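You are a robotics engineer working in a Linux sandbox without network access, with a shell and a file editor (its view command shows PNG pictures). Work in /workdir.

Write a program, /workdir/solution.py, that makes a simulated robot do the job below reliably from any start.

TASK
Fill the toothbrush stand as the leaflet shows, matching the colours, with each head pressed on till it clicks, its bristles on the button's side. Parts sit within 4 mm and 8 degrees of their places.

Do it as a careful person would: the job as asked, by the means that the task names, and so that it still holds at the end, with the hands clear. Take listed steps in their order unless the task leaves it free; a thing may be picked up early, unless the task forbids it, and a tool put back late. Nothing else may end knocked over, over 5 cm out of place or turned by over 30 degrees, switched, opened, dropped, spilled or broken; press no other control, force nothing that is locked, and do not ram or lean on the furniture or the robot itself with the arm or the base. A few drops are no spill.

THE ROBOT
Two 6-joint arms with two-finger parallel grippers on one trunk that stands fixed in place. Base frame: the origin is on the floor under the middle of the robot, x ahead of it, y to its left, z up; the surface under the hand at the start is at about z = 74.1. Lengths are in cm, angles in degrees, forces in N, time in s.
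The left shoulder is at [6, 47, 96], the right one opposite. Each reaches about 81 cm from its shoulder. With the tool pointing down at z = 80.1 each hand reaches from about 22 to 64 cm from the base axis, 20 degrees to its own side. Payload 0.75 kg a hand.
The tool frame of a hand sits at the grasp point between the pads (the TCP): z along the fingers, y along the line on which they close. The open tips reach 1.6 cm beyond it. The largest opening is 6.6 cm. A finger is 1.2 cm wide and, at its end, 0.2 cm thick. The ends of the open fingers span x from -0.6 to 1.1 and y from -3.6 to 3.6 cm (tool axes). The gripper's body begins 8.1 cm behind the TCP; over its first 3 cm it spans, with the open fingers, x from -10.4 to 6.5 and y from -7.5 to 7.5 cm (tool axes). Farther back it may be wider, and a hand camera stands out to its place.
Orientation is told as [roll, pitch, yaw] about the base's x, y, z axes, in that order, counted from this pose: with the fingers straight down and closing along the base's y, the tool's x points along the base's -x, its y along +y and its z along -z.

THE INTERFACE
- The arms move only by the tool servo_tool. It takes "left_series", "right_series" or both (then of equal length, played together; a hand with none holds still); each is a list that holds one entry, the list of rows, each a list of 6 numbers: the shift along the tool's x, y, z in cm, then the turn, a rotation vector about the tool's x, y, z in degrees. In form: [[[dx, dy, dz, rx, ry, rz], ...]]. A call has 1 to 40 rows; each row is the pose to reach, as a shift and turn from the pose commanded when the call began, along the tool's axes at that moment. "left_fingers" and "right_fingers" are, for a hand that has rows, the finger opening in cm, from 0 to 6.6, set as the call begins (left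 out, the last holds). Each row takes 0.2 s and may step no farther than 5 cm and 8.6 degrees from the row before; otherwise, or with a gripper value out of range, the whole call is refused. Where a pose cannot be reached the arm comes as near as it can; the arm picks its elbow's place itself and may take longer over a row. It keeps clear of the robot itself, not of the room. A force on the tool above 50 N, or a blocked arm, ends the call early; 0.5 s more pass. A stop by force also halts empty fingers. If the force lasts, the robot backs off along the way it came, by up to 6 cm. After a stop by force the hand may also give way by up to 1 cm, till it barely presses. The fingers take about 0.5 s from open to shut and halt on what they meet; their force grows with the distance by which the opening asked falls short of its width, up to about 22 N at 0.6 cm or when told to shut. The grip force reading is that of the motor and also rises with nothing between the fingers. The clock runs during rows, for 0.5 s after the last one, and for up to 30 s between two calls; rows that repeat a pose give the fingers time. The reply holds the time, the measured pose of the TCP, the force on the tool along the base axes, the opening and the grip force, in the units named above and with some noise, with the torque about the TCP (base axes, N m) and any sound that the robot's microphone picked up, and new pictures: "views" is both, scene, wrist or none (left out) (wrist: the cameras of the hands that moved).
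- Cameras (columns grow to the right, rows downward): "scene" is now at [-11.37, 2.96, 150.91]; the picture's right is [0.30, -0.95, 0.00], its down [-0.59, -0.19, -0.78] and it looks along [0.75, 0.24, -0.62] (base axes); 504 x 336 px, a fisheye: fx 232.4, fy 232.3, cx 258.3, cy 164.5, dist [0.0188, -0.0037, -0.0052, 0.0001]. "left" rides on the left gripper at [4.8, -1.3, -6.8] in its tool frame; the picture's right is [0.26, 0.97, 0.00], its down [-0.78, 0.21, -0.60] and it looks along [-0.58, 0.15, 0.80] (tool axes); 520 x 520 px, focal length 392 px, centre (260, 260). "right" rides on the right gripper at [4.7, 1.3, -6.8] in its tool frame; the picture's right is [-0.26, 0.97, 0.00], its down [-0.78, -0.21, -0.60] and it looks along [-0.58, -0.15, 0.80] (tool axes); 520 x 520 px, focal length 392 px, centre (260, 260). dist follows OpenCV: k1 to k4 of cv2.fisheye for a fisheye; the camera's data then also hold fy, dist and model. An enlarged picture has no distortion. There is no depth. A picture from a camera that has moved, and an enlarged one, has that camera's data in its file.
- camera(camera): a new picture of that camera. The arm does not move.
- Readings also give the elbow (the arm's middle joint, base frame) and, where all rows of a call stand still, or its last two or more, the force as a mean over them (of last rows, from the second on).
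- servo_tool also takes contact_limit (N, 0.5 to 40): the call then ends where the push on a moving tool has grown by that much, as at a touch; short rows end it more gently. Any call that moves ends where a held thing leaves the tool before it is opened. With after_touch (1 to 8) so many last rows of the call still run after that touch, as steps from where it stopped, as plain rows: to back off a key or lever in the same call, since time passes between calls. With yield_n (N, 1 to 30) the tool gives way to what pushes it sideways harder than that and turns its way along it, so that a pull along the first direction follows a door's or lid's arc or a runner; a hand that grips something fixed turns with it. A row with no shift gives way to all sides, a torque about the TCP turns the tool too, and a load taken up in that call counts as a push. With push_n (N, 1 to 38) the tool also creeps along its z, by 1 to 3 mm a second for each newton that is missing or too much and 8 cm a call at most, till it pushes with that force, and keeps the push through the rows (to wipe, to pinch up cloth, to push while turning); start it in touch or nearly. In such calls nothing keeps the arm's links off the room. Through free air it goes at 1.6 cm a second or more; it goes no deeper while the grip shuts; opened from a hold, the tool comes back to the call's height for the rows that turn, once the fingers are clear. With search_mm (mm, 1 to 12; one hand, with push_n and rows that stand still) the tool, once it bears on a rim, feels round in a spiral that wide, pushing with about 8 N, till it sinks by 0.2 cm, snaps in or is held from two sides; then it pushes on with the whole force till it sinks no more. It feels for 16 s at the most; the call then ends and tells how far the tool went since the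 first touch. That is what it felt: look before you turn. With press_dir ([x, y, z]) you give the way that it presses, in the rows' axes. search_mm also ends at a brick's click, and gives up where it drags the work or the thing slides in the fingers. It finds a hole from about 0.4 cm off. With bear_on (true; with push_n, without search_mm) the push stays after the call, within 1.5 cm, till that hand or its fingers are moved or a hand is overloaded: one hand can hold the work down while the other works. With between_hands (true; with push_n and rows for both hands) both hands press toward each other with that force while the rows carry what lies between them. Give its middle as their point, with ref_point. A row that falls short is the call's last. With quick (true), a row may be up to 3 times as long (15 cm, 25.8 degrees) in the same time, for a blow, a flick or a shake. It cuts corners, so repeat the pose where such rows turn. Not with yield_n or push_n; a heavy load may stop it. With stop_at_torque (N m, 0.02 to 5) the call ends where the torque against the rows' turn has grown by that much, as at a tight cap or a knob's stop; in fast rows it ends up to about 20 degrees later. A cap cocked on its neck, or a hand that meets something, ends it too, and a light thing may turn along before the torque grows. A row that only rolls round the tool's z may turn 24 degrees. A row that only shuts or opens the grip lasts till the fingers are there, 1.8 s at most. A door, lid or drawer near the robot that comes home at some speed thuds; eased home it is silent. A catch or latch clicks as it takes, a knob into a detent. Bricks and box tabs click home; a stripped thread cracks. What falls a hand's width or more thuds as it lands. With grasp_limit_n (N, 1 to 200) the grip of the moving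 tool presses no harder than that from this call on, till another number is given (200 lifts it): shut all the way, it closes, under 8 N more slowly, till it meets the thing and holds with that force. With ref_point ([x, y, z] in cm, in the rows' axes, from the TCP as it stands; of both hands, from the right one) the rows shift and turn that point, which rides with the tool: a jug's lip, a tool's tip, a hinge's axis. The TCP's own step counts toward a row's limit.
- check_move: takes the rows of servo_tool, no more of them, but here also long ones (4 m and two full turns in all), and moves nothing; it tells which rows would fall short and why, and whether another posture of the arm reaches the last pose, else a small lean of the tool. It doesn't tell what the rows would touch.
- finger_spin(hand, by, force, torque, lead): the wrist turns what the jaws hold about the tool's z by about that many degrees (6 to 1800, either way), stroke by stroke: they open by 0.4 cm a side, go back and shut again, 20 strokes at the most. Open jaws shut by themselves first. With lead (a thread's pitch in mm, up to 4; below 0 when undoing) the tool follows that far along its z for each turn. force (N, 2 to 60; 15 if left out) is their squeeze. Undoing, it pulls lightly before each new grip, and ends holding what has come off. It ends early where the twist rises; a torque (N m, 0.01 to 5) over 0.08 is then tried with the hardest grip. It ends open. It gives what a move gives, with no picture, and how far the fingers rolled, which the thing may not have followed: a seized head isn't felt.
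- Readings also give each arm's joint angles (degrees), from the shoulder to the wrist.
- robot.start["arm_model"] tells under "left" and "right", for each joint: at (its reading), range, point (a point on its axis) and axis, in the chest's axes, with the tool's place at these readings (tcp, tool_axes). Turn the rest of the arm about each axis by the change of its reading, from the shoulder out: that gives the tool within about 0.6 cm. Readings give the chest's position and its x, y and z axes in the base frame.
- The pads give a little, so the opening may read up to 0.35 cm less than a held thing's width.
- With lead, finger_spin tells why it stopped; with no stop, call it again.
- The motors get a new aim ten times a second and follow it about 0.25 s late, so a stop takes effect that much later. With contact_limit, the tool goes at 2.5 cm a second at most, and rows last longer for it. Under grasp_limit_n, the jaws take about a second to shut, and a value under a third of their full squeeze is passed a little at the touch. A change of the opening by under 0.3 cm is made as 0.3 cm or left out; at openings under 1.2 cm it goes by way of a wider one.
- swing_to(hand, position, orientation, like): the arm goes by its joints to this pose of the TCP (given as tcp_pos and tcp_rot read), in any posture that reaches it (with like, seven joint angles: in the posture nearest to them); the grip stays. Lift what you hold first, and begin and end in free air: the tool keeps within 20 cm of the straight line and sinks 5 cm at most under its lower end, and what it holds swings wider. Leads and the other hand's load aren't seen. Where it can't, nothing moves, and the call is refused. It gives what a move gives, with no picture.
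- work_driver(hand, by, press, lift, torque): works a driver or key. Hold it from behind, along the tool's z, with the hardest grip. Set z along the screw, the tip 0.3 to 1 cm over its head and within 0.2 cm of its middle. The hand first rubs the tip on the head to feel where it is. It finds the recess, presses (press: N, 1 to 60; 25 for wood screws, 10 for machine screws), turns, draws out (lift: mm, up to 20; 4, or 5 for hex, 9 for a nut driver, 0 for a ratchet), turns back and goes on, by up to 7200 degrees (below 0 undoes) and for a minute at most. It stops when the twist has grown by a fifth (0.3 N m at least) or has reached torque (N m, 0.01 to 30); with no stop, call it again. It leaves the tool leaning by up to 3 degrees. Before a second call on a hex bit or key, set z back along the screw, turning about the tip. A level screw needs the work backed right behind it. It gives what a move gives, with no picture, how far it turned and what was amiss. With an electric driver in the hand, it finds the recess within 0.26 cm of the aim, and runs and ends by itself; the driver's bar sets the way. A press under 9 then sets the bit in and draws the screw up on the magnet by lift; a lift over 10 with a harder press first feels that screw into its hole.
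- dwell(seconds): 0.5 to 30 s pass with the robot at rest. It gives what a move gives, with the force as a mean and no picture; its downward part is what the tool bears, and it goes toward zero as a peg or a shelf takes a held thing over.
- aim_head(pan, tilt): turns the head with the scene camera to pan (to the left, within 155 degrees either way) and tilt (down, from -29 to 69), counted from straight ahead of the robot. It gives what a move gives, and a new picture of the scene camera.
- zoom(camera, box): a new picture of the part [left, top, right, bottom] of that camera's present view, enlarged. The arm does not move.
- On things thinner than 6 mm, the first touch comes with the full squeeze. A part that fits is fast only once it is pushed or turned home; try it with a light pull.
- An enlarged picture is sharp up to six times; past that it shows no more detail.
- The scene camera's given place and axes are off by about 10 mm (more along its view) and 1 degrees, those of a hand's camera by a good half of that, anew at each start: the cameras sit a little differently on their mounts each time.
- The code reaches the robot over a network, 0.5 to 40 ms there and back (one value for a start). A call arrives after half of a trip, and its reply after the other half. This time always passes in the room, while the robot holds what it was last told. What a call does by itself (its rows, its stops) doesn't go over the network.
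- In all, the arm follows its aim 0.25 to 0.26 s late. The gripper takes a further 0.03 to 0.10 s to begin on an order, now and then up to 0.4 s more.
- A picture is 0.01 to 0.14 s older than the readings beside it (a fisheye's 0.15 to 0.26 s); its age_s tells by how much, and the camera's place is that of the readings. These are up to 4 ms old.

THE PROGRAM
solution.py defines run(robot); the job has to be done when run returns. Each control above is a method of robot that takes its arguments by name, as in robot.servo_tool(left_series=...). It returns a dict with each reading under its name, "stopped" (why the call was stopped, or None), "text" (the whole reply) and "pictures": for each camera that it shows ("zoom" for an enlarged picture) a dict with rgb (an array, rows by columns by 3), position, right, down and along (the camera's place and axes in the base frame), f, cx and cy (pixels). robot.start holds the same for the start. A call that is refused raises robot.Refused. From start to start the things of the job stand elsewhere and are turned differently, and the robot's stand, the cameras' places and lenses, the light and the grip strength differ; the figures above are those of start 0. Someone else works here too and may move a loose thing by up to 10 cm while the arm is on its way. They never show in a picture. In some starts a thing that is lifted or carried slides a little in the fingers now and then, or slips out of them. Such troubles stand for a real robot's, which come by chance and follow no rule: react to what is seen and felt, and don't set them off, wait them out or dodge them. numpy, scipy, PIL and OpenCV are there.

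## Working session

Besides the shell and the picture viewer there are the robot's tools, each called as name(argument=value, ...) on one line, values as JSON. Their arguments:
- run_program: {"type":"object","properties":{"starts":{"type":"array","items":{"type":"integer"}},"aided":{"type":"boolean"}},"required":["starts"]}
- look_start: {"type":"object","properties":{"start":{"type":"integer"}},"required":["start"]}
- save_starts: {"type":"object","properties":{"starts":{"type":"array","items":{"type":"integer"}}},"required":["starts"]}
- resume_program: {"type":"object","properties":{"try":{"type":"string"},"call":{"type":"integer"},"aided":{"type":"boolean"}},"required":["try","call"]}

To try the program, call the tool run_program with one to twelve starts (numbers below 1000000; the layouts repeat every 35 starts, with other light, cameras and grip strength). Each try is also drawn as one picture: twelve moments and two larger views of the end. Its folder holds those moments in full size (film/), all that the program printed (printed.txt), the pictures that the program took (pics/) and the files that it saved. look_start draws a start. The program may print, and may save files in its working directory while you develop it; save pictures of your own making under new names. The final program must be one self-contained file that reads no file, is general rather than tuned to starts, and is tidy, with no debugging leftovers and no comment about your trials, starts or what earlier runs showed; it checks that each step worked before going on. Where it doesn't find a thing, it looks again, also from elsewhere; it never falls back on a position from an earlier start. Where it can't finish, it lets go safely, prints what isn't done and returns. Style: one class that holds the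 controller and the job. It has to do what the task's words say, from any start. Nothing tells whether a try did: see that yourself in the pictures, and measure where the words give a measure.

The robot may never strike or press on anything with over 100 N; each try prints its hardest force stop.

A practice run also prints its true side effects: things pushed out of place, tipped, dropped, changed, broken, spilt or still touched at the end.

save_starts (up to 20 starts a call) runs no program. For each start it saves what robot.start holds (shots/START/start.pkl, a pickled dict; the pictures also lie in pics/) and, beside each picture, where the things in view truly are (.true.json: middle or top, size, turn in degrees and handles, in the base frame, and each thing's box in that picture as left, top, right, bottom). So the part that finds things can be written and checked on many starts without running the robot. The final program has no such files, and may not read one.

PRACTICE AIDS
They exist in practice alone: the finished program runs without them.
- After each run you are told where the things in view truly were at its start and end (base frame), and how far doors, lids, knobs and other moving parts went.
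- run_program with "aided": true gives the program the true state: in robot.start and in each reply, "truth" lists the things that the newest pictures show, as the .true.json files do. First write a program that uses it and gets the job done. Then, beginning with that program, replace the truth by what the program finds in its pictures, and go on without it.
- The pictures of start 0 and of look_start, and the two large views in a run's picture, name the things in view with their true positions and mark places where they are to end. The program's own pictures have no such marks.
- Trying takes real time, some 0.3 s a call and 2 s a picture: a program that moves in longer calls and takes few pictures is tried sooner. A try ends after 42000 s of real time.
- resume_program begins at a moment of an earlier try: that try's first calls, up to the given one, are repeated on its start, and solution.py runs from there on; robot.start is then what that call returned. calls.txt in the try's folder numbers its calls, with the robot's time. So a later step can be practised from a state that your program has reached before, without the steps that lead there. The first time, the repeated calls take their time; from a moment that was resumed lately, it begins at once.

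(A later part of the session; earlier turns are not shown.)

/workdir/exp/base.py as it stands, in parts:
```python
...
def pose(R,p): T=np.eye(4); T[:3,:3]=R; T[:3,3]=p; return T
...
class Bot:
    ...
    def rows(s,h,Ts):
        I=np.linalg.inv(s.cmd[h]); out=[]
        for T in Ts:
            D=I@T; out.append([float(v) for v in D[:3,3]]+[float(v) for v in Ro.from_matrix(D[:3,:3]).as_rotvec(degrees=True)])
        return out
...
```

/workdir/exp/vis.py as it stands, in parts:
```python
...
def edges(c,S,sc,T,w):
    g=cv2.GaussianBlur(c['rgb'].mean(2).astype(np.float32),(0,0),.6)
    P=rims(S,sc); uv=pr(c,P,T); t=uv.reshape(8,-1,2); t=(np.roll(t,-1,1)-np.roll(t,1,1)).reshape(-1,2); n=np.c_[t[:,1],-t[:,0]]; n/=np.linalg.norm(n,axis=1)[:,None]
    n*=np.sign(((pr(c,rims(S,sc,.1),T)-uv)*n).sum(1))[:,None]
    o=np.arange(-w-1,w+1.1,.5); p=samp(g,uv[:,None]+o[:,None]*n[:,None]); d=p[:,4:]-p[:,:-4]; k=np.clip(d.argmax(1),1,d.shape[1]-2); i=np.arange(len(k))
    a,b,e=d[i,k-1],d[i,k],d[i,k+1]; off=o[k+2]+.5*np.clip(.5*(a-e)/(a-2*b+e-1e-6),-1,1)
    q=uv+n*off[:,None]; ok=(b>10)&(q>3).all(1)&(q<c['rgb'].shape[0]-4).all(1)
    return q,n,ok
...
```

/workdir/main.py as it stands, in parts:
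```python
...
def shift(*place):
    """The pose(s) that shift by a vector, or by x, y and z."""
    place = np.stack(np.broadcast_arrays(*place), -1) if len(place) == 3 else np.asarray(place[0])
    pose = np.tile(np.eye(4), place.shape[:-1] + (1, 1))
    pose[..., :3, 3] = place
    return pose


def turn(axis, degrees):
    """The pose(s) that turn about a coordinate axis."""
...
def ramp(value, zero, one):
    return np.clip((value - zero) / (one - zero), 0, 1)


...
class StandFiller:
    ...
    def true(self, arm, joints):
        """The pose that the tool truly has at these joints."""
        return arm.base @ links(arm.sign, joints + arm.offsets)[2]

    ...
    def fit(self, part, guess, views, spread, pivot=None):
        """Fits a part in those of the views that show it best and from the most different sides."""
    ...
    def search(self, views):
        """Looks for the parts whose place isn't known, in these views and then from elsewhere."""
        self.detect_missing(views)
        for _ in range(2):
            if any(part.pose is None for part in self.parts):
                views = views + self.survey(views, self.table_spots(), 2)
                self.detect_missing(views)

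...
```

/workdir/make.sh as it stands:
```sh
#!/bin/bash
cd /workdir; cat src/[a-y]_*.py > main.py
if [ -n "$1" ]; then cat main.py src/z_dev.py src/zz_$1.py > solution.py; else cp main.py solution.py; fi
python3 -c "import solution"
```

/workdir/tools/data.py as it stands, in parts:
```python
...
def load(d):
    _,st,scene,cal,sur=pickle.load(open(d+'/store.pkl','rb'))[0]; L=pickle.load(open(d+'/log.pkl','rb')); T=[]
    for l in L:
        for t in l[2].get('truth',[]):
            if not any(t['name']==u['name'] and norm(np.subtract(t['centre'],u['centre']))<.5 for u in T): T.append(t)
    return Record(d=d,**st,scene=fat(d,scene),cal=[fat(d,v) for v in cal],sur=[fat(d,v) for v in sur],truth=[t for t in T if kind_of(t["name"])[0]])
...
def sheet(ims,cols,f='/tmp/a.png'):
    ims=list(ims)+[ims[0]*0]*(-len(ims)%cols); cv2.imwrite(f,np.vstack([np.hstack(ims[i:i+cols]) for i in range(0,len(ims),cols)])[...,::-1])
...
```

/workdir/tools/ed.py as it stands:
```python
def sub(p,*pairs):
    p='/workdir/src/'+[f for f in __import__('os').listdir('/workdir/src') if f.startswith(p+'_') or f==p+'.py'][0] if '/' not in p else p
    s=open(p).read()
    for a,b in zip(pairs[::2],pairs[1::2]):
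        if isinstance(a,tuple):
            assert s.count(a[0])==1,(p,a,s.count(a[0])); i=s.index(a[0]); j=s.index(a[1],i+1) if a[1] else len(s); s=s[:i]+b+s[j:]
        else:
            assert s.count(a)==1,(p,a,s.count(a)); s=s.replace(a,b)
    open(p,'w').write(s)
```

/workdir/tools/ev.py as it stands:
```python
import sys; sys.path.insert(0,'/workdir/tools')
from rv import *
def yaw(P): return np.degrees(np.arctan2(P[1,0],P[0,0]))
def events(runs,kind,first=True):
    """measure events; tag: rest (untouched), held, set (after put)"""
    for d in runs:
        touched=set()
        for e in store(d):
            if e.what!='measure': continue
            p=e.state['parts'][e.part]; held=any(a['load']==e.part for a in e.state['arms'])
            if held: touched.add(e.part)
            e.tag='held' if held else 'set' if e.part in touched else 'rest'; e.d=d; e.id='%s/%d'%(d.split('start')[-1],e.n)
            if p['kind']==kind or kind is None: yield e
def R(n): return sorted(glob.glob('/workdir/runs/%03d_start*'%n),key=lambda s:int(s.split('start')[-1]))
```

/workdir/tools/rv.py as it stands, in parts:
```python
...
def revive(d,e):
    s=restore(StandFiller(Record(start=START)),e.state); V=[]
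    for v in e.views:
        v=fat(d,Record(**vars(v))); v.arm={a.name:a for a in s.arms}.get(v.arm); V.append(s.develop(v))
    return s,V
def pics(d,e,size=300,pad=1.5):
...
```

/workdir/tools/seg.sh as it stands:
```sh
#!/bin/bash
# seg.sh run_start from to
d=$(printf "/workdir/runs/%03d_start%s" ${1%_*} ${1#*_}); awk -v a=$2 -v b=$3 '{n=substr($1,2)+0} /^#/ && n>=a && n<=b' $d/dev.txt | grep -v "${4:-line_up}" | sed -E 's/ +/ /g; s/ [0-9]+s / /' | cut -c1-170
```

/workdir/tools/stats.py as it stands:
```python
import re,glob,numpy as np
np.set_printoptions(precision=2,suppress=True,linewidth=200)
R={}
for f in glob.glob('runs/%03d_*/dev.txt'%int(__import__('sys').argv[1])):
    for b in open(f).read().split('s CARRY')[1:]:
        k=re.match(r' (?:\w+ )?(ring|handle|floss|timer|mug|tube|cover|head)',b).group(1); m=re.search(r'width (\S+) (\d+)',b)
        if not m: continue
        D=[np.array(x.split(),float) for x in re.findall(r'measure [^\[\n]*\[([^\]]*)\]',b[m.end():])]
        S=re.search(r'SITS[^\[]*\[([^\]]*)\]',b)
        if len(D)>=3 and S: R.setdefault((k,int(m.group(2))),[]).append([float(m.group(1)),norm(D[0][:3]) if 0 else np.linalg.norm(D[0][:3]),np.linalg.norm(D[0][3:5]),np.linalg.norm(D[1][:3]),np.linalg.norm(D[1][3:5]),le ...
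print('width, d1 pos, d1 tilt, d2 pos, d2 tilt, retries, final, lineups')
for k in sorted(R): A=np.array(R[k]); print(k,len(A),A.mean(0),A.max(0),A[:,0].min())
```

```bash
cd /workdir && tools/seg.sh 18_11 825 880 | head -30; tools/seg.sh 18_1 570 600 | head; tools/seg.sh 18_2 590 620 | head -8;  tools/seg.sh 18_5 650 680 | head -8; python3 tools/stats.py 18
```

```text
#825 lower [-0.16 -0.43 1.92] [-0.3 -0.2 -0.5] [2.4, -4.6, 6.8]
#826 lower [ 0.13 -0.02 1.48] [-0.5 -0.3 -0.7] [2.3, -2.6, 4.9]
#827 lower [ 0.05 -0.06 0.9 ] [-0.6 -0.3 -0.6] [4.5, -5.3, 5.2]
#828 press_home [0.24 0.49 0.13] [ 0.6 -0. 0.2] [-2.0, 2.8, 1.7]
#829 press_home [ 0.27 0.32 -0.35] [0.5 0.1 0.1] [1.3, 1.1, 2.9]
#830 press_home [ 0.23 0.35 -1.18] [ 0.4 -0.1 0. ] [4.3, -0.8, 0.7]
#831 press_home [ 0.21 0.18 -1.28] [-0. -0.1 -0.2] [3.7, -1.0, 1.3]
#832 press_home [ 0.17 0.05 -1.6 ] [-0.3 -0.2 -0.1] [5.3, -2.0, 1.9]
#833 press_home [ 0.06 0.07 -1.9 ] [-0.2 -0.2 -0.1] [-0.8, 3.5, 0.4]
#834 press_home [-0.03 0.05 -2.33] [ 0.1 0.1 -0.2] [0.6, 2.9, 2.1]
#835 press_home [ 0.01 -0.1 -2.57] [-0.2 -0.1 -0. ] [4.4, -0.5, 2.5]
#836 press_home [-0.04 -0.2 -2.85] [-0.3 -0.2 0. ] [2.8, -0.2, 2.2]
#837 press_home [-0.1 -0.27 -3.08] [-0.5 -0.3 -0. ] [4.1, -2.6, 3.3]
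#838 press_home [-0.26 -0.36 -3.51] [-0.1 0.2 -0.5] [3.2, -3.8, 3.9]
#839 press_home [-0.29 -0.43 -3.91] [-0.1 -0.2 -0.8] [4.3, -4.9, 2.1]
#840 press_home [-0.29 -0.43 -4.05] [-0.3 0. -0.7] [3.2, -4.5, 4.0]
#841 press_home [-0.28 -0.47 -4.45] [-0.5 -0.2 -0.4] [6.7, -8.6, 5.3]
#842 press_home [-0.28 -0.47 -4.63] [-0.4 -0.2 -0.4] [4.6, -9.2, 4.9]
#843 press_home [-0.29 -0.49 -4.86] [-0.2 -0.1 -0.5] [3.9, -9.4, 6.0]
#844 press_home [-0.3 -0.53 -5.21] [-0.1 -0.1 -0.5] [2.8, -10.2, 6.7]
#845 press_home [-0.31 -0.12 -5.9 ] [ 0.4 0.4 -0.4] [0.5, -6.9, 4.6]
#846 press_home [-0.01 0.56 -6.82] [0.6 0.5 0.8] [1.1, -5.6, 1.3]
#847 press_home [ 0.15 0.54 -7.04] [0.4 0.2 0.9] [0.6, -3.0, 2.4]
#848 servo_tool ['stopped in row 16 (left hand): the held thing left the tool; the commanded pose is now the measured one']
#848 TROUBLE RuntimeError: the left arm stopped early (stopped in row 16 (left hand): the held thing left the tool; the commanded pose is now the measured one)
#876 detect 7 views: head [52.7 16.69 77.04] tilt 8.9 yaw 13
#876 CARRY head right cost 0.5 grip h3.0 tilt 30 from [42.86 -9.86 74.06] tilt 0.2 yaw 14
#880 measure head 3 d [ 0.02 0.07 -0.01 0.11 0.15 1.7 ] e0.59 c1.00 s3.0
#577 CARRY blue ring right cost 1.3 grip h2.1 tilt 38 from [ 37.26 -20.87 73.89] tilt 1.9 yaw 1
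#582 measure blue ring 3 NONE
#582 TROUBLE RuntimeError: the blue ring is not where it was
#595 CARRY green ring right cost 1.0 grip h2.1 tilt 38 from [ 47.76 -23.62 74.45] tilt 1.6 yaw -1
#599 measure green ring 3 NONE
#599 TROUBLE RuntimeError: the green ring is not where it was
#657 CARRY yellow ring right cost 2.9 grip h2.0 tilt 53 from [ 33.71 -18.96 74.66] tilt 57.2 yaw 164
#661 measure yellow ring 3 NONE
#661 TROUBLE RuntimeError: the yellow ring is not where it was
width, d1 pos, d1 tilt, d2 pos, d2 tilt, retries, final, lineups
('cover', 200) 4 [2.75 0.11 0.3  0.04 0.26 0.5  0.09 3.5 ] [2.78 0.17 0.51 0.04 0.49 2.   0.11 7.  ] 2.71
('floss', 200) 11 [3.5  0.06 0.39 0.04 0.26 0.09 0.15 5.  ] [ 3.54  0.13  1.    0.07  0.65  1.    0.4  11.  ] 3.46
('handle', 200) 40 [2.78 0.11 0.52 0.08 0.43 0.05 0.08 4.03] [ 2.81  0.32  1.36  0.22  1.42  1.    0.16 12.  ] 2.74
('head', 200) 18 [1.24 0.1  2.04 0.05 1.01 0.06 0.11 3.83] [1.35 0.28 6.57 0.16 2.92 1.   0.15 7.  ] 1.07
('mug', 200) 10 [5.16 0.07 0.56 0.16 1.26 0.   0.09 3.6 ] [5.28 0.16 1.92 0.8  6.19 0.   0.15 5.  ] 5.03
('ring', 6) 7 [1.69 0.11 0.2  0.06 0.39 0.   0.07 3.57] [1.75 0.22 0.39 0.11 1.29 0.   0.1  6.  ] 1.62
('ring', 12) 20 [1.68 0.06 0.45 0.04 0.23 0.   0.07 3.2 ] [1.74 0.15 1.78 0.07 0.47 0.   0.12 7.  ] 1.61
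('ring', 200) 13 [1.63 0.09 0.88 0.06 0.8  0.   0.06 3.69] [1.7  0.36 6.65 0.1  6.84 0.   0.1  6.  ] 1.55
('timer', 200) 10 [2.54 0.17 0.93 0.16 0.92 0.   0.14 3.1 ] [2.72 0.31 2.32 0.37 2.55 0.   0.32 4.  ] 2.4
('tube', 9) 12 [2.94 0.37 2.52 0.24 2.3  0.33 0.1  5.  ] [ 3.05  1.6  10.23  1.09  5.09  1.    0.21 14.  ] 2.62
```

```bash
cd /workdir && export OMP_NUM_THREADS=1 && cat tools/lag.py | head -30; cat > tools/lifts.py <<'E'
import sys,pickle,glob,re,numpy as np
np.set_printoptions(precision=2,suppress=True,linewidth=200)
for d in sorted(glob.glob('/workdir/runs/%03d_start*'%int(sys.argv[1]))):
    L=pickle.load(open(d+'/log.pkl','rb'))
    for b in open(d+'/dev.txt').read().split('s CARRY')[1:]:
        if not re.match(r' (\w+ )?'+sys.argv[2],b): continue
        m=re.search(r'#(\d+) \S+\s+width',b)
        if not m: continue
        n=int(m.group(1)); a='left' if ' left ' in b.split('\n')[0] else 'right'
        r0,r1=L[n][2],L[n+1][2]; p0=np.array(r0[a+'_tcp_pos'])
        if p0[2]>82: continue
        rad=p0-[6,47 if a=='left' else -47,0]; rad[2]=0; R=np.linalg.norm(rad); rad/=R; M=np.array([rad,np.cross([0,0,1],rad),[0,0,1]])
        print(d.split('start')[1],n,a[0],'R%.0f'%R,M@(np.array(r1[a+'_tcp_pos'])-p0),(M@r0[a+'_force']).round(0),(M@r1[a+'_force']).round(0),'%.2f %.2f'%(r0[a+'_width'],r1[a+'_width']))
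E
python3 tools/lifts.py 18 head
```

```text
import sys; sys.path.insert(0,'/workdir/tools')
from rv import *
def chain(d):
    L=pickle.load(open(d+'/log.pkl','rb')); out=[]
    pr={int(l.split()[0][1:]) for l in open(d+'/dev.txt') if l[0]=='#' and (' lower ' in l or 'press_home' in l)}
    for a,sg in (('left',-1),('right',1)):
        sh=shift(SHOULDER*(1,sg,1)); cmd=None; last=None
        for k,l in enumerate(L):
            r=l[2]
            if a+'_tcp_pos' not in r: continue
            ro,pi,ya=r[a+'_tcp_rot']; P=shift(r[a+'_tcp_pos'])@turn(Z,ya)@turn(Y,pi)@turn(X,ro)@turn(Y,180); q=np.delete(r[a+'_joint angles'],2)
            if cmd is None or l[0]=='swing_to' and l[1]['hand']==a: cmd=P if cmd is None else shift(l[1]['position'])@turn(Z,l[1]['orientation'][2])@turn(Y,l[1]['orientation'][1])@turn(X,l[1]['orientation'][0])@turn(Y,180)
            if a+'_series' in l[1]:
                Q=solve_joints(sg,inv(sh)@np.array([cmd]+[cmd@twist(np.array(x)) for x in l[1][a+'_series'][0]])); cmd=cmd@twist(np.array(l[1][a+'_series'][0][-1]))
                if r['stopped'] or 'out of reach' in r['text']: cmd=P
                else: out.append(Record(k=k,arm=a,Q=Q,q=q,q0=last,contact=k in pr,f=np.array(r[a+'_force']),t=np.array(r[a+'_wrist_torque']),P=P,sg=sg))
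            last=q
    return out
def grav(q):
    u,f,t=links(1,q*(0,1,1,1,1,1)); el=f[...,0,3]; wr=apply(t,[0,0,-20])[...,0]; hd=apply(t,[0,0,-12])[...,0]
    return el,wr-el,hd-wr
if __name__=='__main__':
    W=330; img=np.full((3*W,4*W,3),255,np.uint8)
    for n,st in enumerate((1,2,4,5,6,9,10,11,12,13)):
        col=[int(c) for c in cv2.applyColorMap(np.uint8([[n*28]]),cv2.COLORMAP_JET)[0,0]]
        for c in chain(rundir('18_%d'%st)):
            el,fo,hd=grav(c.q); g=[(3.45*el+2.2*fo+hd)*.0981,(2.2*fo+hd)*.0981*2,hd*.0981*10+8]
            for row,j in enumerate((1,2,4)):
                d=c.Q[-1,j]-c.Q[:,j]; i=np.flatnonzero(np.abs(d)>2.5)
                if len(i) and not c.contact:
1 704 r R35 [-0.09  0.1   3.03] [ 1. -1.  2.] [ 2.  0. -2.] 1.38 1.38
1 753 r R61 [-0.13  0.02  2.18] [-5. -0.  1.] [ 2.  1. -3.] 1.33 1.33
1 801 r R66 [-0.2   0.01  1.98] [-7. -0.  1.] [ 3. -0. -2.] 1.12 1.12
10 667 l R41 [-0.06 -0.04  2.94] [-1.  1.  7.] [ 1.  0. -3.] 1.29 1.29
10 753 l R41 [-0.16 -0.08  2.81] [1. 0. 3.] [ 1.  0. -3.] 1.20 1.20
10 812 r R36 [ 0.07 -0.09  3.21] [1. 0. 2.] [ 0.  1. -2.] 1.32 1.32
10 862 l R45 [-0.23 -0.04  2.56] [-1.  1.  2.] [ 0.  1. -3.] 1.23 1.23
10 916 r R39 [0.06 0.02 2.86] [-2.  1. 10.] [-0. -0. -4.] 1.20 1.18
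11 714 r R50 [-0.38  0.05  2.55] [-2. -0.  2.] [ 4. -1. -4.] 1.13 1.12
11 770 l R37 [-0.29  0.24  2.8 ] [-6. -2.  5.] [ 1. -0. -2.] 1.15 1.15
11 886 r R52 [-0.01  0.03  2.63] [-3. -0.  1.] [ 2.  0. -3.] 1.10 1.10
11 1057 r R59 [-0.02  0.02  2.31] [-4. -1.  2.] [ 5.  0. -2.] 1.14 1.14
11 1223 r R61 [-0.18  0.06  2.2 ] [-3.  0.  2.] [ 4. -1. -3.] 1.15 1.15
11 1390 r R60 [-0.12  0.13  2.45] [-3. -1.  1.] [ 5.  0. -2.] 1.16 1.16
11 1560 r R61 [ 0.   -0.21  2.47] [-5.  1.  2.] [ 6. -1. -3.] 1.10 1.10
11 1717 r R59 [-0.19  0.13  2.27] [-5. -0.  3.] [ 3. -0. -3.] 1.18 1.18
11 1892 l R33 [0.06 0.1  3.04] [-3. -1.  2.] [-0. -0. -2.] 1.12 1.12
11 2065 l R39 [-0.31  0.08  2.81] [ 0. -1.  1.] [ 1.  0. -2.] 1.13 1.13
11 2234 l R43 [-0.23  0.16  2.83] [-1. -0.  1.] [ 2. -0. -3.] 1.12 1.12
11 2405 l R43 [0.01 0.26 2.95] [ 0. -1.  1.] [ 1.  0. -2.] 1.15 1.15
12 696 r R38 [-0.19 -0.02  2.88] [-3.  1.  1.] [ 0.  0. -3.] 1.29 1.29
12 745 r R42 [-0.27 -0.    2.75] [-0.  0.  4.] [ 0.  1. -4.] 1.29 1.25
12 835 l R45 [-0.17  0.1   2.66] [-4. -0.  2.] [ 0. -1. -3.] 1.12 1.12
13 682 r R41 [-0.18 -0.04  2.6 ] [-3.  0.  3.] [ 0.  0. -3.] 1.06 1.02
13 769 r R52 [-0.34 -0.07  2.35] [-3.  0.  1.] [ 1.  0. -3.] 1.25 1.25
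13 819 r R37 [ 0.03 -0.13  2.92] [ 1. -0.  7.] [-0. -0. -3.] 1.29 1.29
13 874 l R46 [-0.25  0.23  2.55] [-3. -1.  1.] [ 1. -0. -3.] 1.06 1.06
13 935 l R42 [-0.16  0.26  2.74] [-2. -0.  2.] [-1.  0. -3.] 1.22 1.19
13 976 r R54 [-0.32  0.02  2.47] [-3. -1.  2.] [ 1.  0. -3.] 1.29 1.29
2 765 r R41 [-0.08  0.    2.81] [-3. -0.  1.] [ 0. -1. -3.] 1.33 1.33
2 804 r R39 [0.04 0.02 2.91] [-1.  0.  1.] [ 0.  0. -3.] 1.29 1.29
2 887 r R62 [-0.19  0.12  0.25] [-6. -1.  3.] [ 20.   0. -15.] 1.26 1.26
2 947 r R60 [-0.18 -0.06  2.14] [-4. -0.  2.] [ 1.  0. -2.] 1.26 1.26
4 793 r R39 [-0.29 -0.05  2.61] [-0.  0.  6.] [-0.  0. -2.] 1.12 1.12
4 878 r R39 [-0.39  0.11  2.78] [-1. -1.  2.] [ 1. -1. -3.] 1.32 1.32
4 932 r R68 [-0.44  0.12  0.17] [-8. -1.  2.] [ 31.   0. -15.] 1.29 1.26
5 739 r R36 [ 0.19 -0.02  2.96] [-1.  0.  1.] [ 0.  1. -3.] 1.33 1.33
5 794 r R66 [-0.22  0.06  2.21] [-7. -1.  1.] [ 7.  1. -3.] 1.33 1.33
5 845 l R46 [-0.18 -0.07  2.7 ] [-1. -0.  2.] [ 1.  0. -3.] 1.28 1.28
6 733 l R33 [0.11 0.01 3.04] [-0.  0.  3.] [-0. -0. -3.] 1.20 1.20
6 781 l R37 [-0.1   0.01  2.84] [-4.  0.  4.] [ 0. -0. -2.] 1.17 1.17
9 687 l R69 [-0.37 -0.22  0.21] [-9.  1.  2.] [ 21.  -1. -11.] 1.23 1.23
9 740 l R66 [-0.16 -0.21  2.13] [-1. -0.  1.] [ 5. -1. -2.] 1.20 1.20
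9 906 l R61 [-0.32  0.03  2.05] [-3. -0.  2.] [ 0. -0. -2.] 1.25 1.25
9 1070 l R61 [-0.27 -0.1   2.29] [-6.  0.  1.] [ 3.  1. -2.] 1.23 1.23
9 1237 l R61 [-0.18 -0.06  2.17] [-5.  0.  2.] [ 0. -0. -3.] 1.23 1.23
```

```bash
cd /workdir && export OMP_NUM_THREADS=1 OPENBLAS_NUM_THREADS=1 && cat tools/data.py | head -50; ./make.sh; python3 tools/rv.py 18_10 960 1149 18_13 1021 1101
```

```text
import sys,glob,pickle,json,time; sys.path.insert(0,'/workdir')
from main import *
np.set_printoptions(precision=2, suppress=True, linewidth=220)
NAMES={'toothbrush handle':'handle','marker ring':'ring','head cover':'cover','toothpaste':'tube','floss':'floss','timer':'timer','mug':'mug','new brush':'head'}
def kind_of(n):
    for k,v in NAMES.items():
        if k in n: return v,(n.split()[0] if v in('handle','ring') else None)
    return None,None
import functools
@functools.lru_cache(None)
def picmap(d):
    L=pickle.load(open(d+'/log.pkl','rb')); fs=sorted((f for f in glob.glob(d+'/pics/*.png') if '/000_' not in f),key=lambda f:int(f.split('/')[-1].split('_')[0]))
    return dict(zip([i for i,l in enumerate(L) if i and l[2]['pictures']],fs))
def picfile(d,n): return picmap(d)[n]
def fat(d,v):
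    v.rgb=cv2.imread(d+'/'+v.file if hasattr(v,'file') else picfile(d,v.n))[...,::-1].copy(); return v
def load(d):
    _,st,scene,cal,sur=pickle.load(open(d+'/store.pkl','rb'))[0]; L=pickle.load(open(d+'/log.pkl','rb')); T=[]
    for l in L:
        for t in l[2].get('truth',[]):
            if not any(t['name']==u['name'] and norm(np.subtract(t['centre'],u['centre']))<.5 for u in T): T.append(t)
    return Record(d=d,**st,scene=fat(d,scene),cal=[fat(d,v) for v in cal],sur=[fat(d,v) for v in sur],truth=[t for t in T if kind_of(t["name"])[0]])
DIRS=sorted(glob.glob('/workdir/data/start*'),key=lambda s:int(s.split('start')[-1]))
def crop(v,P,size=200,pad=1.25,pts=(),label=''):
    uv=project(v,P); c=(uv.min(0)+uv.max(0))/2; w=(uv.max(0)-uv.min(0)).max()*pad+6; k=size/w
    A=np.c_[k*np.eye(2),size/2-k*c]; im=cv2.warpAffine(v.rgb,A,(size,size),flags=cv2.INTER_CUBIC)
    for p,col in pts:
        for q in p@A[:,:2].T+A[:,2]:
            if 0<=q[0]<size-1 and 0<=q[1]<size-1: im[int(q[1]+.5),int(q[0]+.5)]=col
    for i,t in enumerate(label.split('\n')): cv2.putText(im,t,(1,10+11*i),0,.36,(255,255,0))
    return im
def sheet(ims,cols,f='/tmp/a.png'):
    ims=list(ims)+[ims[0]*0]*(-len(ims)%cols); cv2.imwrite(f,np.vstack([np.hstack(ims[i:i+cols]) for i in range(0,len(ims),cols)])[...,::-1])
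def prep(D):
    top=apply(D.stand,D.size*grid((-8.5,-10),range(-12,13),[-2.7])); D.white={}
    for a in (None,'left','right'):
        c=np.vstack([sample(blur(v.rgb,2),project(v,top))[in_frame(v,project(v,top),0)] for v in [D.scene]+D.cal if v.arm==a])+1; D.white[a]=np.float32(np.median(c/c.mean(1,keepdims=True),0)/MAT_COLOUR)
    D.views=[D.scene]+D.cal+D.sur
    for v in D.views: v.robot[1]=TRUNK[1]
    for v in D.views: v.colours=blur(v.rgb,.6)/D.white[v.arm]
    D.block=placed([solid(D.size*grid(STAND_X,STAND_Y,(-2.6,0)))],D.stand); return D
def offline(D):
    s=StandFiller(Record(start=pickle.load(open('/workdir/shots/0/start.pkl','rb')))); s.stand,s.size,s.scene_mount=D.stand,D.size,D.scene_mount
    for a,b in zip(s.arms,D.arms): vars(a).update(b)
    return s
def align(A,B):
    x=least_squares(lambda x:(apply(twist(x),A-A.mean(0))+A.mean(0)-B).ravel(),np.zeros(6),loss='cauchy',f_scale=.1); return x.fun.reshape(-1,3)Traceback (most recent call last):
  File "/workdir/tools/rv.py", line 30, in <module>
    else: ims+=pics(d,[e for e in store(d) if e.n==int(a) and e.what=='measure'][0],260,1.15)
                      ~~~~~~~~~~~~~~~~~~~~~~~~~~~~~~~~~~~~~~~~~~~~~~~~~~~~~~~~~~^^^
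IndexError: list index out of range
```

View /tmp/a.png

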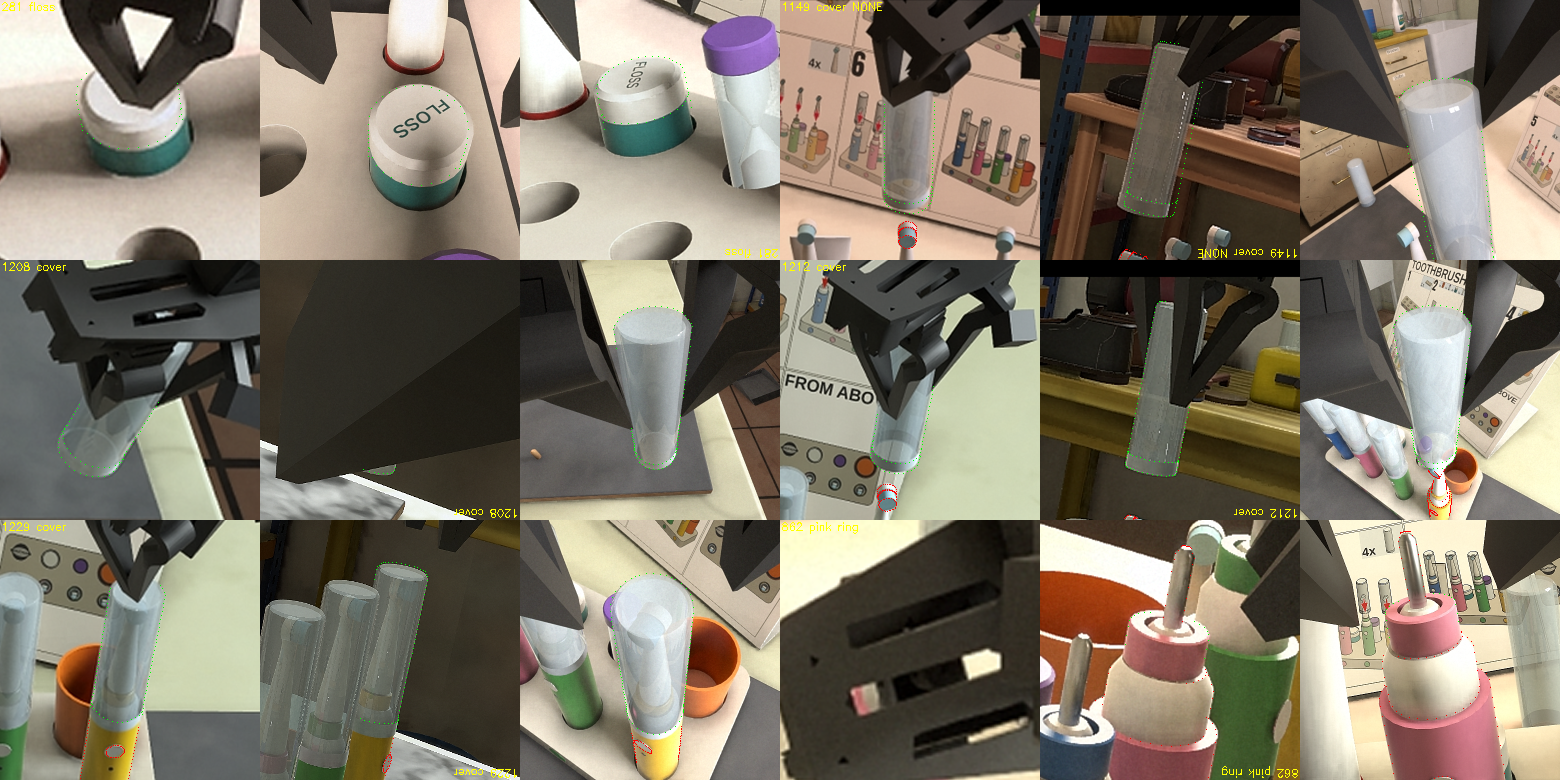

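```bash
cd /workdir && export OMP_NUM_THREADS=1 OPENBLAS_NUM_THREADS=1 && cat > tools/cov.py <<'E'
import sys; sys.path.insert(0,'/workdir/tools')
from ev import *
rng=np.random.default_rng(0); kind=sys.argv[2]; rows={}
for e in events([d for n in sys.argv[1].split(',') for d in R(int(n))],None if kind=='all' else kind):
    if kind=='all' and rng.random()>.15: continue
    s,V=revive(e.d,e); p=s.parts[e.part]; near,wide=np.array([[0.2, 0.2, 0.2, 2.5, 2.5, 5], [0.6, 0.6, 0.6, 10, 10, 10]])
    f=s.fit(p,p.pose,V,near); a=rng.uniform(0,6.3); Q=shift(2.6*np.cos(a),2.6*np.sin(a),0)@p.pose
    g=s.fit(p,s.fit(p,Q,V,wide).pose,V,near); back=norm(g.pose[:3,3]-f.pose[:3,3])<.5
    rows.setdefault((p.kind,e.tag) if kind=='all' else (e.d[-7:],e.tag),[]).append([f.edges,f.colours]+([np.nan]*3 if back else [g.edges,g.colours,g.quality])+[f.quality])
for k,v in sorted(rows.items()): v=np.array(v); print(k,len(v),'true e,c min',v[:,:2].min(0),'med',np.median(v[:,:2],0),'qmin %.2f'%v[:,5].min(),'false med',np.nanmedian(v[:,2:5],0),'max',np.nanmax(v[:,2:5],0))
E
time python3 tools/cov.py 18,17 cover 2>&1 | tail -20 & python3 tools/cov.py 18 all 2>&1 | tail -30 > /tmp/all.txt; wait; cat /tmp/all.txt
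```

```text
('_start4', 'held') 2 true e,c min [0.49 0.59] med [0.49 0.61] qmin 0.30 false med [0.15 0.41 0.06] max [0.18 0.45 0.07]
('_start4', 'rest') 2 true e,c min [0.42 0.66] med [0.43 0.7 ] qmin 0.28 false med [0.14 0.58 0.08] max [0.14 0.59 0.08]
('_start4', 'set') 1 true e,c min [0.45 0.7 ] med [0.45 0.7 ] qmin 0.32 false med [0.18 0.39 0.07] max [0.18 0.39 0.07]
('start10', 'held') 3 true e,c min [0.37 0.38] med [0.37 0.47] qmin 0.14 false med [0.2  0.39 0.1 ] max [0.27 0.66 0.18]
('start10', 'rest') 8 true e,c min [0.35 0.34] med [0.37 0.37] qmin 0.12 false med [0.12 0.13 0.01] max [0.33 0.59 0.19]
('start13', 'held') 12 true e,c min [0.45 0.71] med [0.49 0.85] qmin 0.34 false med [0.16 0.38 0.06] max [0.24 0.58 0.14]
('start13', 'rest') 8 true e,c min [0.42 0.81] med [0.48 0.86] qmin 0.35 false med [0.15 0.47 0.08] max [0.23 0.51 0.1 ]
('start13', 'set') 7 true e,c min [0.29 0.68] med [0.5 0.9] qmin 0.23 false med [0.16 0.36 0.06] max [0.26 0.71 0.18]
/workdir/tools/cov.py:10: RuntimeWarning: All-NaN slice encountered
  for k,v in sorted(rows.items()): v=np.array(v); print(k,len(v),'true e,c min',v[:,:2].min(0),'med',np.median(v[:,:2],0),'qmin %.2f'%v[:,5].min(),'false med',np.nanmedian(v[:,2:5],0),'max',np.nanmax(v[:,2:5],0))
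('cover', 'rest') 3 true e,c min [0.41 0.66] med [0.42 0.74] qmin 0.27 false med [0.13 0.38 0.05] max [0.19 0.62 0.12]
('cover', 'set') 4 true e,c min [0.29 0.68] med [0.47 0.84] qmin 0.23 false med [0.17 0.46 0.07] max [0.2  0.64 0.13]
('floss', 'held') 4 true e,c min [0.48 0.93] med [0.58 0.96] qmin 0.44 false med [0.14 0.47 0.07] max [0.22 0.81 0.18]
('floss', 'rest') 3 true e,c min [0.38 0.74] med [0.41 0.8 ] qmin 0.30 false med [0.06 0.35 0.02] max [0.1  0.61 0.06]
('floss', 'set') 1 true e,c min [0.52 0.99] med [0.52 0.99] qmin 0.51 false med [0.08 0.54 0.04] max [0.08 0.54 0.04]
('handle', 'held') 20 true e,c min [0.46 0.7 ] med [0.63 0.95] qmin 0.37 false med [0.21 0.65 0.16] max [0.26 0.8  0.19]
('handle', 'rest') 12 true e,c min [0.55 0.77] med [0.64 0.95] qmin 0.42 false med [0.16 0.42 0.07] max [0.23 0.66 0.13]
('handle', 'set') 9 true e,c min [0.58 0.71] med [0.65 0.96] qmin 0.42 false med [0.12 0.34 0.04] max [0.19 0.53 0.1 ]
('head', 'held') 26 true e,c min [0.22 0.5 ] med [0.61 0.95] qmin 0.14 false med [0.19 0.83 0.12] max [0.4  1.   0.36]
('head', 'rest') 9 true e,c min [0.58 0.88] med [0.61 0.97] qmin 0.51 false med [0.18 0.59 0.1 ] max [0.23 0.82 0.15]
('head', 'set') 10 true e,c min [0.11 0.5 ] med [0.62 0.94] qmin 0.05 false med [0.17 0.6  0.11] max [0.35 0.93 0.22]
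('mug', 'held') 3 true e,c min [0.4  0.79] med [0.53 0.89] qmin 0.35 false med [0.23 0.77 0.18] max [0.24 0.82 0.19]
('mug', 'rest') 5 true e,c min [0.46 0.9 ] med [0.57 0.98] qmin 0.41 false med [0.2  0.8  0.15] max [0.22 0.89 0.2 ]
('mug', 'set') 1 true e,c min [0.64 1.  ] med [0.64 1.  ] qmin 0.64 false med [nan nan nan] max [nan nan nan]
('ring', 'held') 10 true e,c min [0.47 0.67] med [0.63 0.95] qmin 0.33 false med [0.05 0.01 0.  ] max [0.22 0.43 0.1 ]
('ring', 'rest') 12 true e,c min [0.46 0.74] med [0.63 0.92] qmin 0.36 false med [0.03 0.01 0.  ] max [0.08 0.38 0.03]
('ring', 'set') 5 true e,c min [0.57 0.84] med [0.75 0.96] qmin 0.45 false med [0.08 0.1  0.01] max [0.15 0.25 0.02]
('timer', 'held') 1 true e,c min [0.65 0.8 ] med [0.65 0.8 ] qmin 0.52 false med [0.22 0.45 0.1 ] max [0.22 0.45 0.1 ]
('timer', 'rest') 5 true e,c min [0.48 0.69] med [0.65 0.96] qmin 0.33 false med [0.16 0.45 0.08] max [0.31 0.66 0.21]
('tube', 'held') 5 true e,c min [0.14 0.67] med [0.47 0.9 ] qmin 0.10 false med [0.16 0.42 0.07] max [0.2  0.62 0.13]
('tube', 'set') 4 true e,c min [0.61 0.96] med [0.64 0.97] qmin 0.59 false med [0.2  0.62 0.13] max [0.25 0.71 0.16]
real	0m9.381s
user	0m8.795s
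sys	0m0.264s
```

```bash
cd /workdir && export OMP_NUM_THREADS=1 OPENBLAS_NUM_THREADS=1 && python3 - <<'E'
import sys; sys.path.insert(0,'tools')
from ed import sub
sub('c',"""    return pale * ramp(cyan, 0, 0.022) * ramp(cool, -0.04, 0.03) if colour in ('clear', 'cuff') else pale
""","""    haze = pale * ramp(cyan, 0, 0.022) * ramp(cool, -0.04, 0.03)
    return haze if colour == 'haze' else (pale + haze) / 2 if colour in ('clear', 'cuff') else pale
""")
sub('b',"'cover': ('clear', [","'cover': ('haze', [")
E
./make.sh; python3 tools/cov.py 18,17 cover 2>&1 | tail -20; cat tools/det.py; ls data
```

```text
('_start4', 'held') 2 true e,c min [0.55 0.8 ] med [0.56 0.81] qmin 0.44 false med [0.17 0.59 0.1 ] max [0.19 0.64 0.1 ]
('_start4', 'rest') 2 true e,c min [0.51 0.83] med [0.51 0.85] qmin 0.42 false med [0.16 0.79 0.12] max [0.16 0.8  0.13]
('_start4', 'set') 1 true e,c min [0.51 0.85] med [0.51 0.85] qmin 0.44 false med [0.21 0.69 0.15] max [0.21 0.69 0.15]
('start10', 'held') 3 true e,c min [0.43 0.69] med [0.49 0.73] qmin 0.35 false med [0.17 0.54 0.1 ] max [0.18 0.73 0.13]
('start10', 'rest') 8 true e,c min [0.45 0.67] med [0.47 0.69] qmin 0.32 false med [0.18 0.56 0.09] max [0.23 0.74 0.16]
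('start13', 'held') 12 true e,c min [0.54 0.86] med [0.56 0.91] qmin 0.46 false med [0.19 0.62 0.12] max [0.25 0.75 0.16]
('start13', 'rest') 8 true e,c min [0.47 0.87] med [0.52 0.91] qmin 0.43 false med [0.19 0.7  0.14] max [0.25 0.76 0.19]
('start13', 'set') 7 true e,c min [0.34 0.84] med [0.58 0.95] qmin 0.30 false med [0.19 0.55 0.12] max [0.35 0.93 0.33]
import sys; sys.path.insert(0,'/workdir/tools')
from data import *
from multiprocessing import Pool
def one(d):
    cv2.setNumThreads(1); D=prep(load(d)); s=offline(D); t0=time.time(); s.find_furniture(D.scene,D.cal); t1=time.time(); s.list_parts(D.views); s.detect_missing(D.views); t2=time.time()
    im=D.scene.rgb.copy(); bad=[]; used=set()
    for p in s.parts:
        if p.pose is None: bad.append(p.name+' MISSING'); continue
        for u in outline(p.shape,p.pose,D.scene,[]).pixels: cv2.circle(im,tuple(u.round().astype(int)),1,(0,255,0),-1)
    cv2.polylines(im,[project(D.scene,s.on_stand(grid(*s.mat.T,[-2.7])))[[0,1,3,2]].astype(np.int32),project(D.scene,s.on_stand(grid(STAND_X,STAND_Y,[0])))[[0,1,3,2]].astype(np.int32)],True,(0,255,255),2)
    g=grid(range(0,1840,8),range(0,880,8)); 
    for u in g[hidden(s.screens[1:],D.scene.pose[:3,3],at_height(D.scene,g,s.table_top),0)]: cv2.circle(im,tuple(u.astype(int)),1,(255,0,0),-1)
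    for t in D.truth:
        k,tint=kind_of(t['name']); c=[p for p in s.parts if p.kind==k and p.tint==tint and p.pose is not None]
        if not c: continue
        p=min(c,key=lambda p:norm(apply(p.pose,UP*p.shape.height/2)-t['centre'])); e=apply(p.pose,UP*p.shape.height/2)-t['centre']; tl=angle_between(p.pose[:3,2],UP); tl=min(tl,180-tl) if k=='ring' else tl
        m=KEYED.get(k,1); ey=(untwist(p.pose)[5]-t['yaw']-90+m/2)%m-m/2
        if norm(e)>1.3 or abs(e[2])>.4 or abs(tl-t['tilt'])>5 or abs(ey)>5: bad.append('%s %s tilt %.0f/%d yaw %.0f q%.2f'%(p.name,e,tl,t['tilt'],ey,p.last.quality))
    cv2.imwrite('/tmp/det_%s.png'%d.split('start')[-1],im[...,::-1]); q=sorted((round(float(p.last.quality),2),p.name) for p in s.parts if p.pose is not None)
    pickle.dump((s.parts,s.screens,s.ground,s.mat,s.mat_top,s.table_top),open(d+'/parts.pkl','wb'))
    ex=[]
    for k,tint in (('cover',None),('head',None),('ring','blue'),('ring','yellow'),('ring','pink'),('tube',None)):
        f=s.detect(Record(kind=k,tint=tint,shape=make_shape(k,tint,s.size)),D.views)
        if f and f.quality>.06: ex.append('%s%s %.2f*%.2f s%.1f'%(k,(tint or ' ')[0],f.edges,f.colours,f.seen))
    for p in s.parts:
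        if p.kind=='cover' and p.pose is not None and p.pose[2,2]<.5: ex.append('lying dir %s ev %s'%((inv(s.stand)@p.pose)[0,2:],[round(s.fit(p,U,D.views,(.3,.3,.3,3,3,5)).evidence) for U in (p.pose,p.pose@shift(0,0,p.shape.height)@turn(X,180))]))
    return '%s %.0fs %s %s FALSE %s'%(d[-7:],t2-t1,q[:2],bad,ex)
    return '%s %.0f+%.0fs mat %s %s %s'%(d[-7:],t1-t0,t2-t1,s.mat.ravel().round(1),q[:2],bad)
if __name__=='__main__':
    for r in Pool(2).imap(one,[d for d in DIRS if len(sys.argv)<2 or d.split('start')[-1] in sys.argv[1:]]): print(r)
fits.pkl
start0
start1
start10
start11
start2
start3
start4
start5
start6
start7
start8
start9
```

```bash
cd /workdir && export OMP_NUM_THREADS=1 OPENBLAS_NUM_THREADS=1 && time python3 tools/det.py 2>&1 | cut -c1-330
```

```text
/start0 33s [(0.39, 'cover'), (0.41, 'cover')] [] FALSE ['ringp 0.38*0.87 s1.5']
/start1 32s [(0.28, 'floss'), (0.39, 'yellow ring')] [] FALSE ['cover  0.20*0.57 s4.8', 'tube  0.18*0.59 s4.9', 'lying dir [ -1.   -14.61] ev [118, 88]']
/start2 41s [(0.36, 'pink ring'), (0.39, 'head')] [] FALSE ['cover  0.24*0.75 s4.8', 'head  0.29*0.64 s3.2', 'ringy 0.13*0.61 s2.0']
/start3 36s [(0.36, 'yellow ring'), (0.38, 'cover')] [] FALSE ['cover  0.20*0.68 s4.4', 'ringy 0.12*0.59 s5.2', 'tube  0.12*0.57 s4.7']
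/start4 35s [(0.38, 'floss'), (0.41, 'green handle')] [] FALSE ['cover  0.20*0.77 s4.0', 'head  0.13*0.70 s4.7']
/start5 34s [(0.36, 'floss'), (0.4, 'cover')] [] FALSE ['cover  0.13*0.66 s4.6', 'head  0.15*0.54 s5.8', 'ringy 0.13*0.56 s3.0', 'lying dir [ -1.   -16.12] ev [154, 122]']
/start6 48s [(0.28, 'pink ring'), (0.29, 'pink handle')] [] FALSE ['cover  0.22*0.64 s4.3', 'head  0.28*0.65 s1.9', 'ringp 0.12*0.84 s1.8']
/start7 44s [(0.37, 'cover'), (0.38, 'pink handle')] [] FALSE ['head  0.17*0.53 s1.5', 'ringy 0.19*0.72 s4.0', 'tube  0.21*0.47 s2.7']
/start8 34s [(0.44, 'cover'), (0.5, 'cover')] [] FALSE ['ringy 0.32*0.92 s1.8']
/start9 36s [(0.4, 'pink handle'), (0.44, 'floss')] [] FALSE ['cover  0.21*0.73 s4.2', 'head  0.12*0.76 s5.9', 'ringy 0.19*0.94 s2.0', 'tube  0.28*0.40 s5.1', 'lying dir [ -1.   -15.22] ev [148, 118]']
start10 37s [(0.26, 'floss'), (0.39, 'cover')] [] FALSE ['cover  0.14*0.79 s4.9', 'head  0.15*0.89 s3.9', 'ringy 0.11*0.59 s5.0']
start11 37s [(0.32, 'cover'), (0.4, 'cover')] [] FALSE ['cover  0.17*0.46 s4.6', 'head  0.14*0.68 s4.8', 'tube  0.17*0.46 s4.3', 'lying dir [1.   7.37] ev [32, 21]']
real	5m29.167s
user	10m41.595s
sys	0m0.733s
```

```bash
cd /workdir && export OMP_NUM_THREADS=1 OPENBLAS_NUM_THREADS=1 && python3 - <<'E'
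import sys; sys.path.insert(0,'/workdir/tools')
from ev import *
ims=[]
E=list(events(R(18)[:3],'timer'))
for e in E[0:12:3]: ims+=pics(e.d,e,260,1.15)
sheet(ims,6)
for e in events(R(18),'cover'):
    s,V=revive(e.d,e); p=s.parts[e.part]
    print(e.tag[0],[round(s.fit(p,U,V,(.3,.3,.3,3,3,5)).evidence) for U in (p.pose,p.pose@shift(0,0,p.shape.height)@turn(X,180))],end=' ')
import json,collections
C=collections.Counter()
for f in glob.glob('shots/*/pics/*scene*.true.json'):
    T=json.load(open(f)); T=T if isinstance(T,list) else T.get('things',T)
    for t in T:
        if isinstance(t,dict) and t.get('tilt',0)>5: C[(t['name'],round(t['tilt']/5)*5)]+=1
print(C)
E
```

```text
r [83, 69] r [66, 50] h [61, 43] h [49, 38] s [62, 46] r [56, 46] r [50, 38] r [56, 45] r [57, 46] r [51, 38] r [59, 47] r [43, 45] r [37, 29] h [39, 34] h [58, 40] h [54, 36] r [66, 51] r [49, 35] h [56, 36] h [74, 43] s [112, 85] r [78, 59] r [60, 46] h [54, 43] h [58, 42] h [56, 40] h [54, 40] s [57, 39] r [87, 70] r [72, 45] h [70, 47] h [67, 50] s [64, 25] s [115, 88] s [91, 68] h [73, 60] h [70, 51] s [64, 46] r [61, 52] r [60, 43] h [53, 42] h [68, 52] s [84, 63] Counter({('brush head cover', 90): 5, ('tooth mug', 15): 4, ('dental floss dispenser', 90): 2, ('tooth mug', 10): 1, ('green marker ring', 90): 1, ('blue marker ring', 90): 1})
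```

View /tmp/a.png

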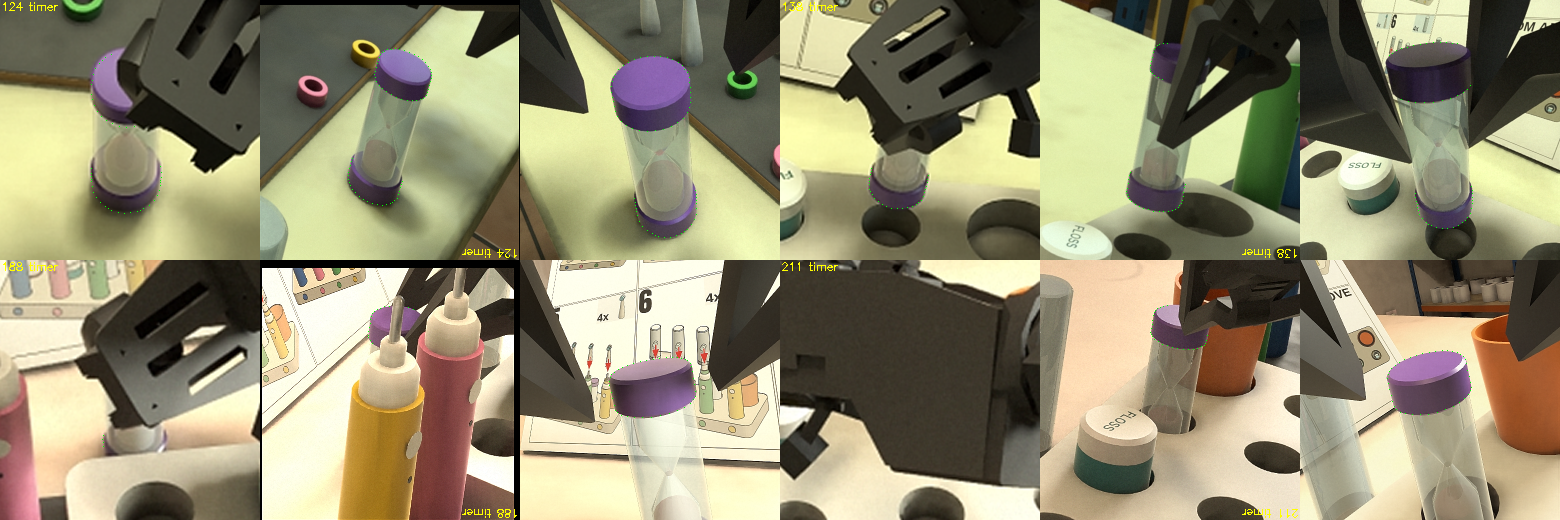

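```bash
cd /workdir && export OMP_NUM_THREADS=1 OPENBLAS_NUM_THREADS=1 && python3 - <<'E'
import sys; sys.path.insert(0,'tools')
from ed import sub
sub('c',"""    return haze if colour == 'haze' else (pale + haze) / 2 if colour in ('clear', 'cuff') else pale
""","""    if colour in ('sand', 'glass'):
        return pale * ramp(cyan if colour == 'glass' else -cyan, -0.3, 0.1)
    return haze if colour == 'haze' else (pale + haze) / 2 if colour in ('clear', 'cuff') else pale
""")
sub('b',"""(1.1, 1.28, 'glass'), (6.9, 1.28, 'purple'), (6.9, 1.42, 'purple'), (7.85, 1.42, 'purple'),
                           (8.0,""","""(1.1, 1.28, 'sand'), (3.1, 1.28, 'pale'), (4.9, 1.28, 'glass'), (6.9, 1.28, 'purple'),
                           (6.9, 1.42, 'purple'), (7.85, 1.42, 'purple'), (8.0,""",
"    edges.seam = crease | (edges.colour != edges.next_colour)\n","    edges.seam = crease | ((edges.colour != edges.next_colour) & (edges.colour != 'pale') & (edges.next_colour != 'pale'))\n")
E
./make.sh; python3 - <<'E'
import sys; sys.path.insert(0,'/workdir/tools')
from ev import *
for k in ('timer','cover'):
  for e in events(R(18),k):
    if e.tag=='set': continue
    s,V=revive(e.d,e); p=s.parts[e.part]
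    q=[s.fit(p,U,V,(.3,.3,.3,3,3,5)).quality for U in (p.pose,p.pose@shift(0,0,p.shape.height)@turn(X,180))]
    print(e.tag[0]+'%d%+d'%(100*q[0],100*(q[0]-q[1])),end=' ')
  print()
import json
for f in sorted(glob.glob('shots/*/pics/*scene*.true.json')):
    T=json.load(open(f)); T=T if isinstance(T,list) else T.get('things',T)
    for t in T:
        if isinstance(t,dict) and t.get('tilt',0)>25: print(f.split('/')[1],t['name'],end='; ')
E
```

```text
r46-1 r48-1 h69+1 h56+0 r67+0 r52-1 h39-2 h59+2 r65+0 r61+0 h63+0 h61+2 r59+0 r44+0 h42+0 h49+0 r60+0 r59+0 h53+0 h60-2 r52+0 r38-2 h43+2 h56+0 r49+0 r50+0 h51+1 h54+0 r73+0 r54+0 h57+0 h62+0 r46+1 r31+0 h32+0 h48+0 r33+0 r33+0 h50+0 h62+2 
r44+4 r42+5 h47+9 h44+7 r32+2 r33+6 r34+4 r32+2 r33+4 r32+3 r38+2 r37+3 h39+1 h35+4 h34+6 r44+6 r42+7 h50+10 h55+11 r60+12 r57+12 h54+9 h50+6 h49+5 h48+5 r48+6 r48+9 h54+10 h46+4 h56+4 h51+5 r44+3 r44+5 h54+6 h46+2 
1 brush head cover; 11 brush head cover; 16 blue marker ring; 18 green marker ring; 18 brush head cover; 18 dental floss dispenser; 5 brush head cover; 6 dental floss dispenser; 9 brush head cover; 
```

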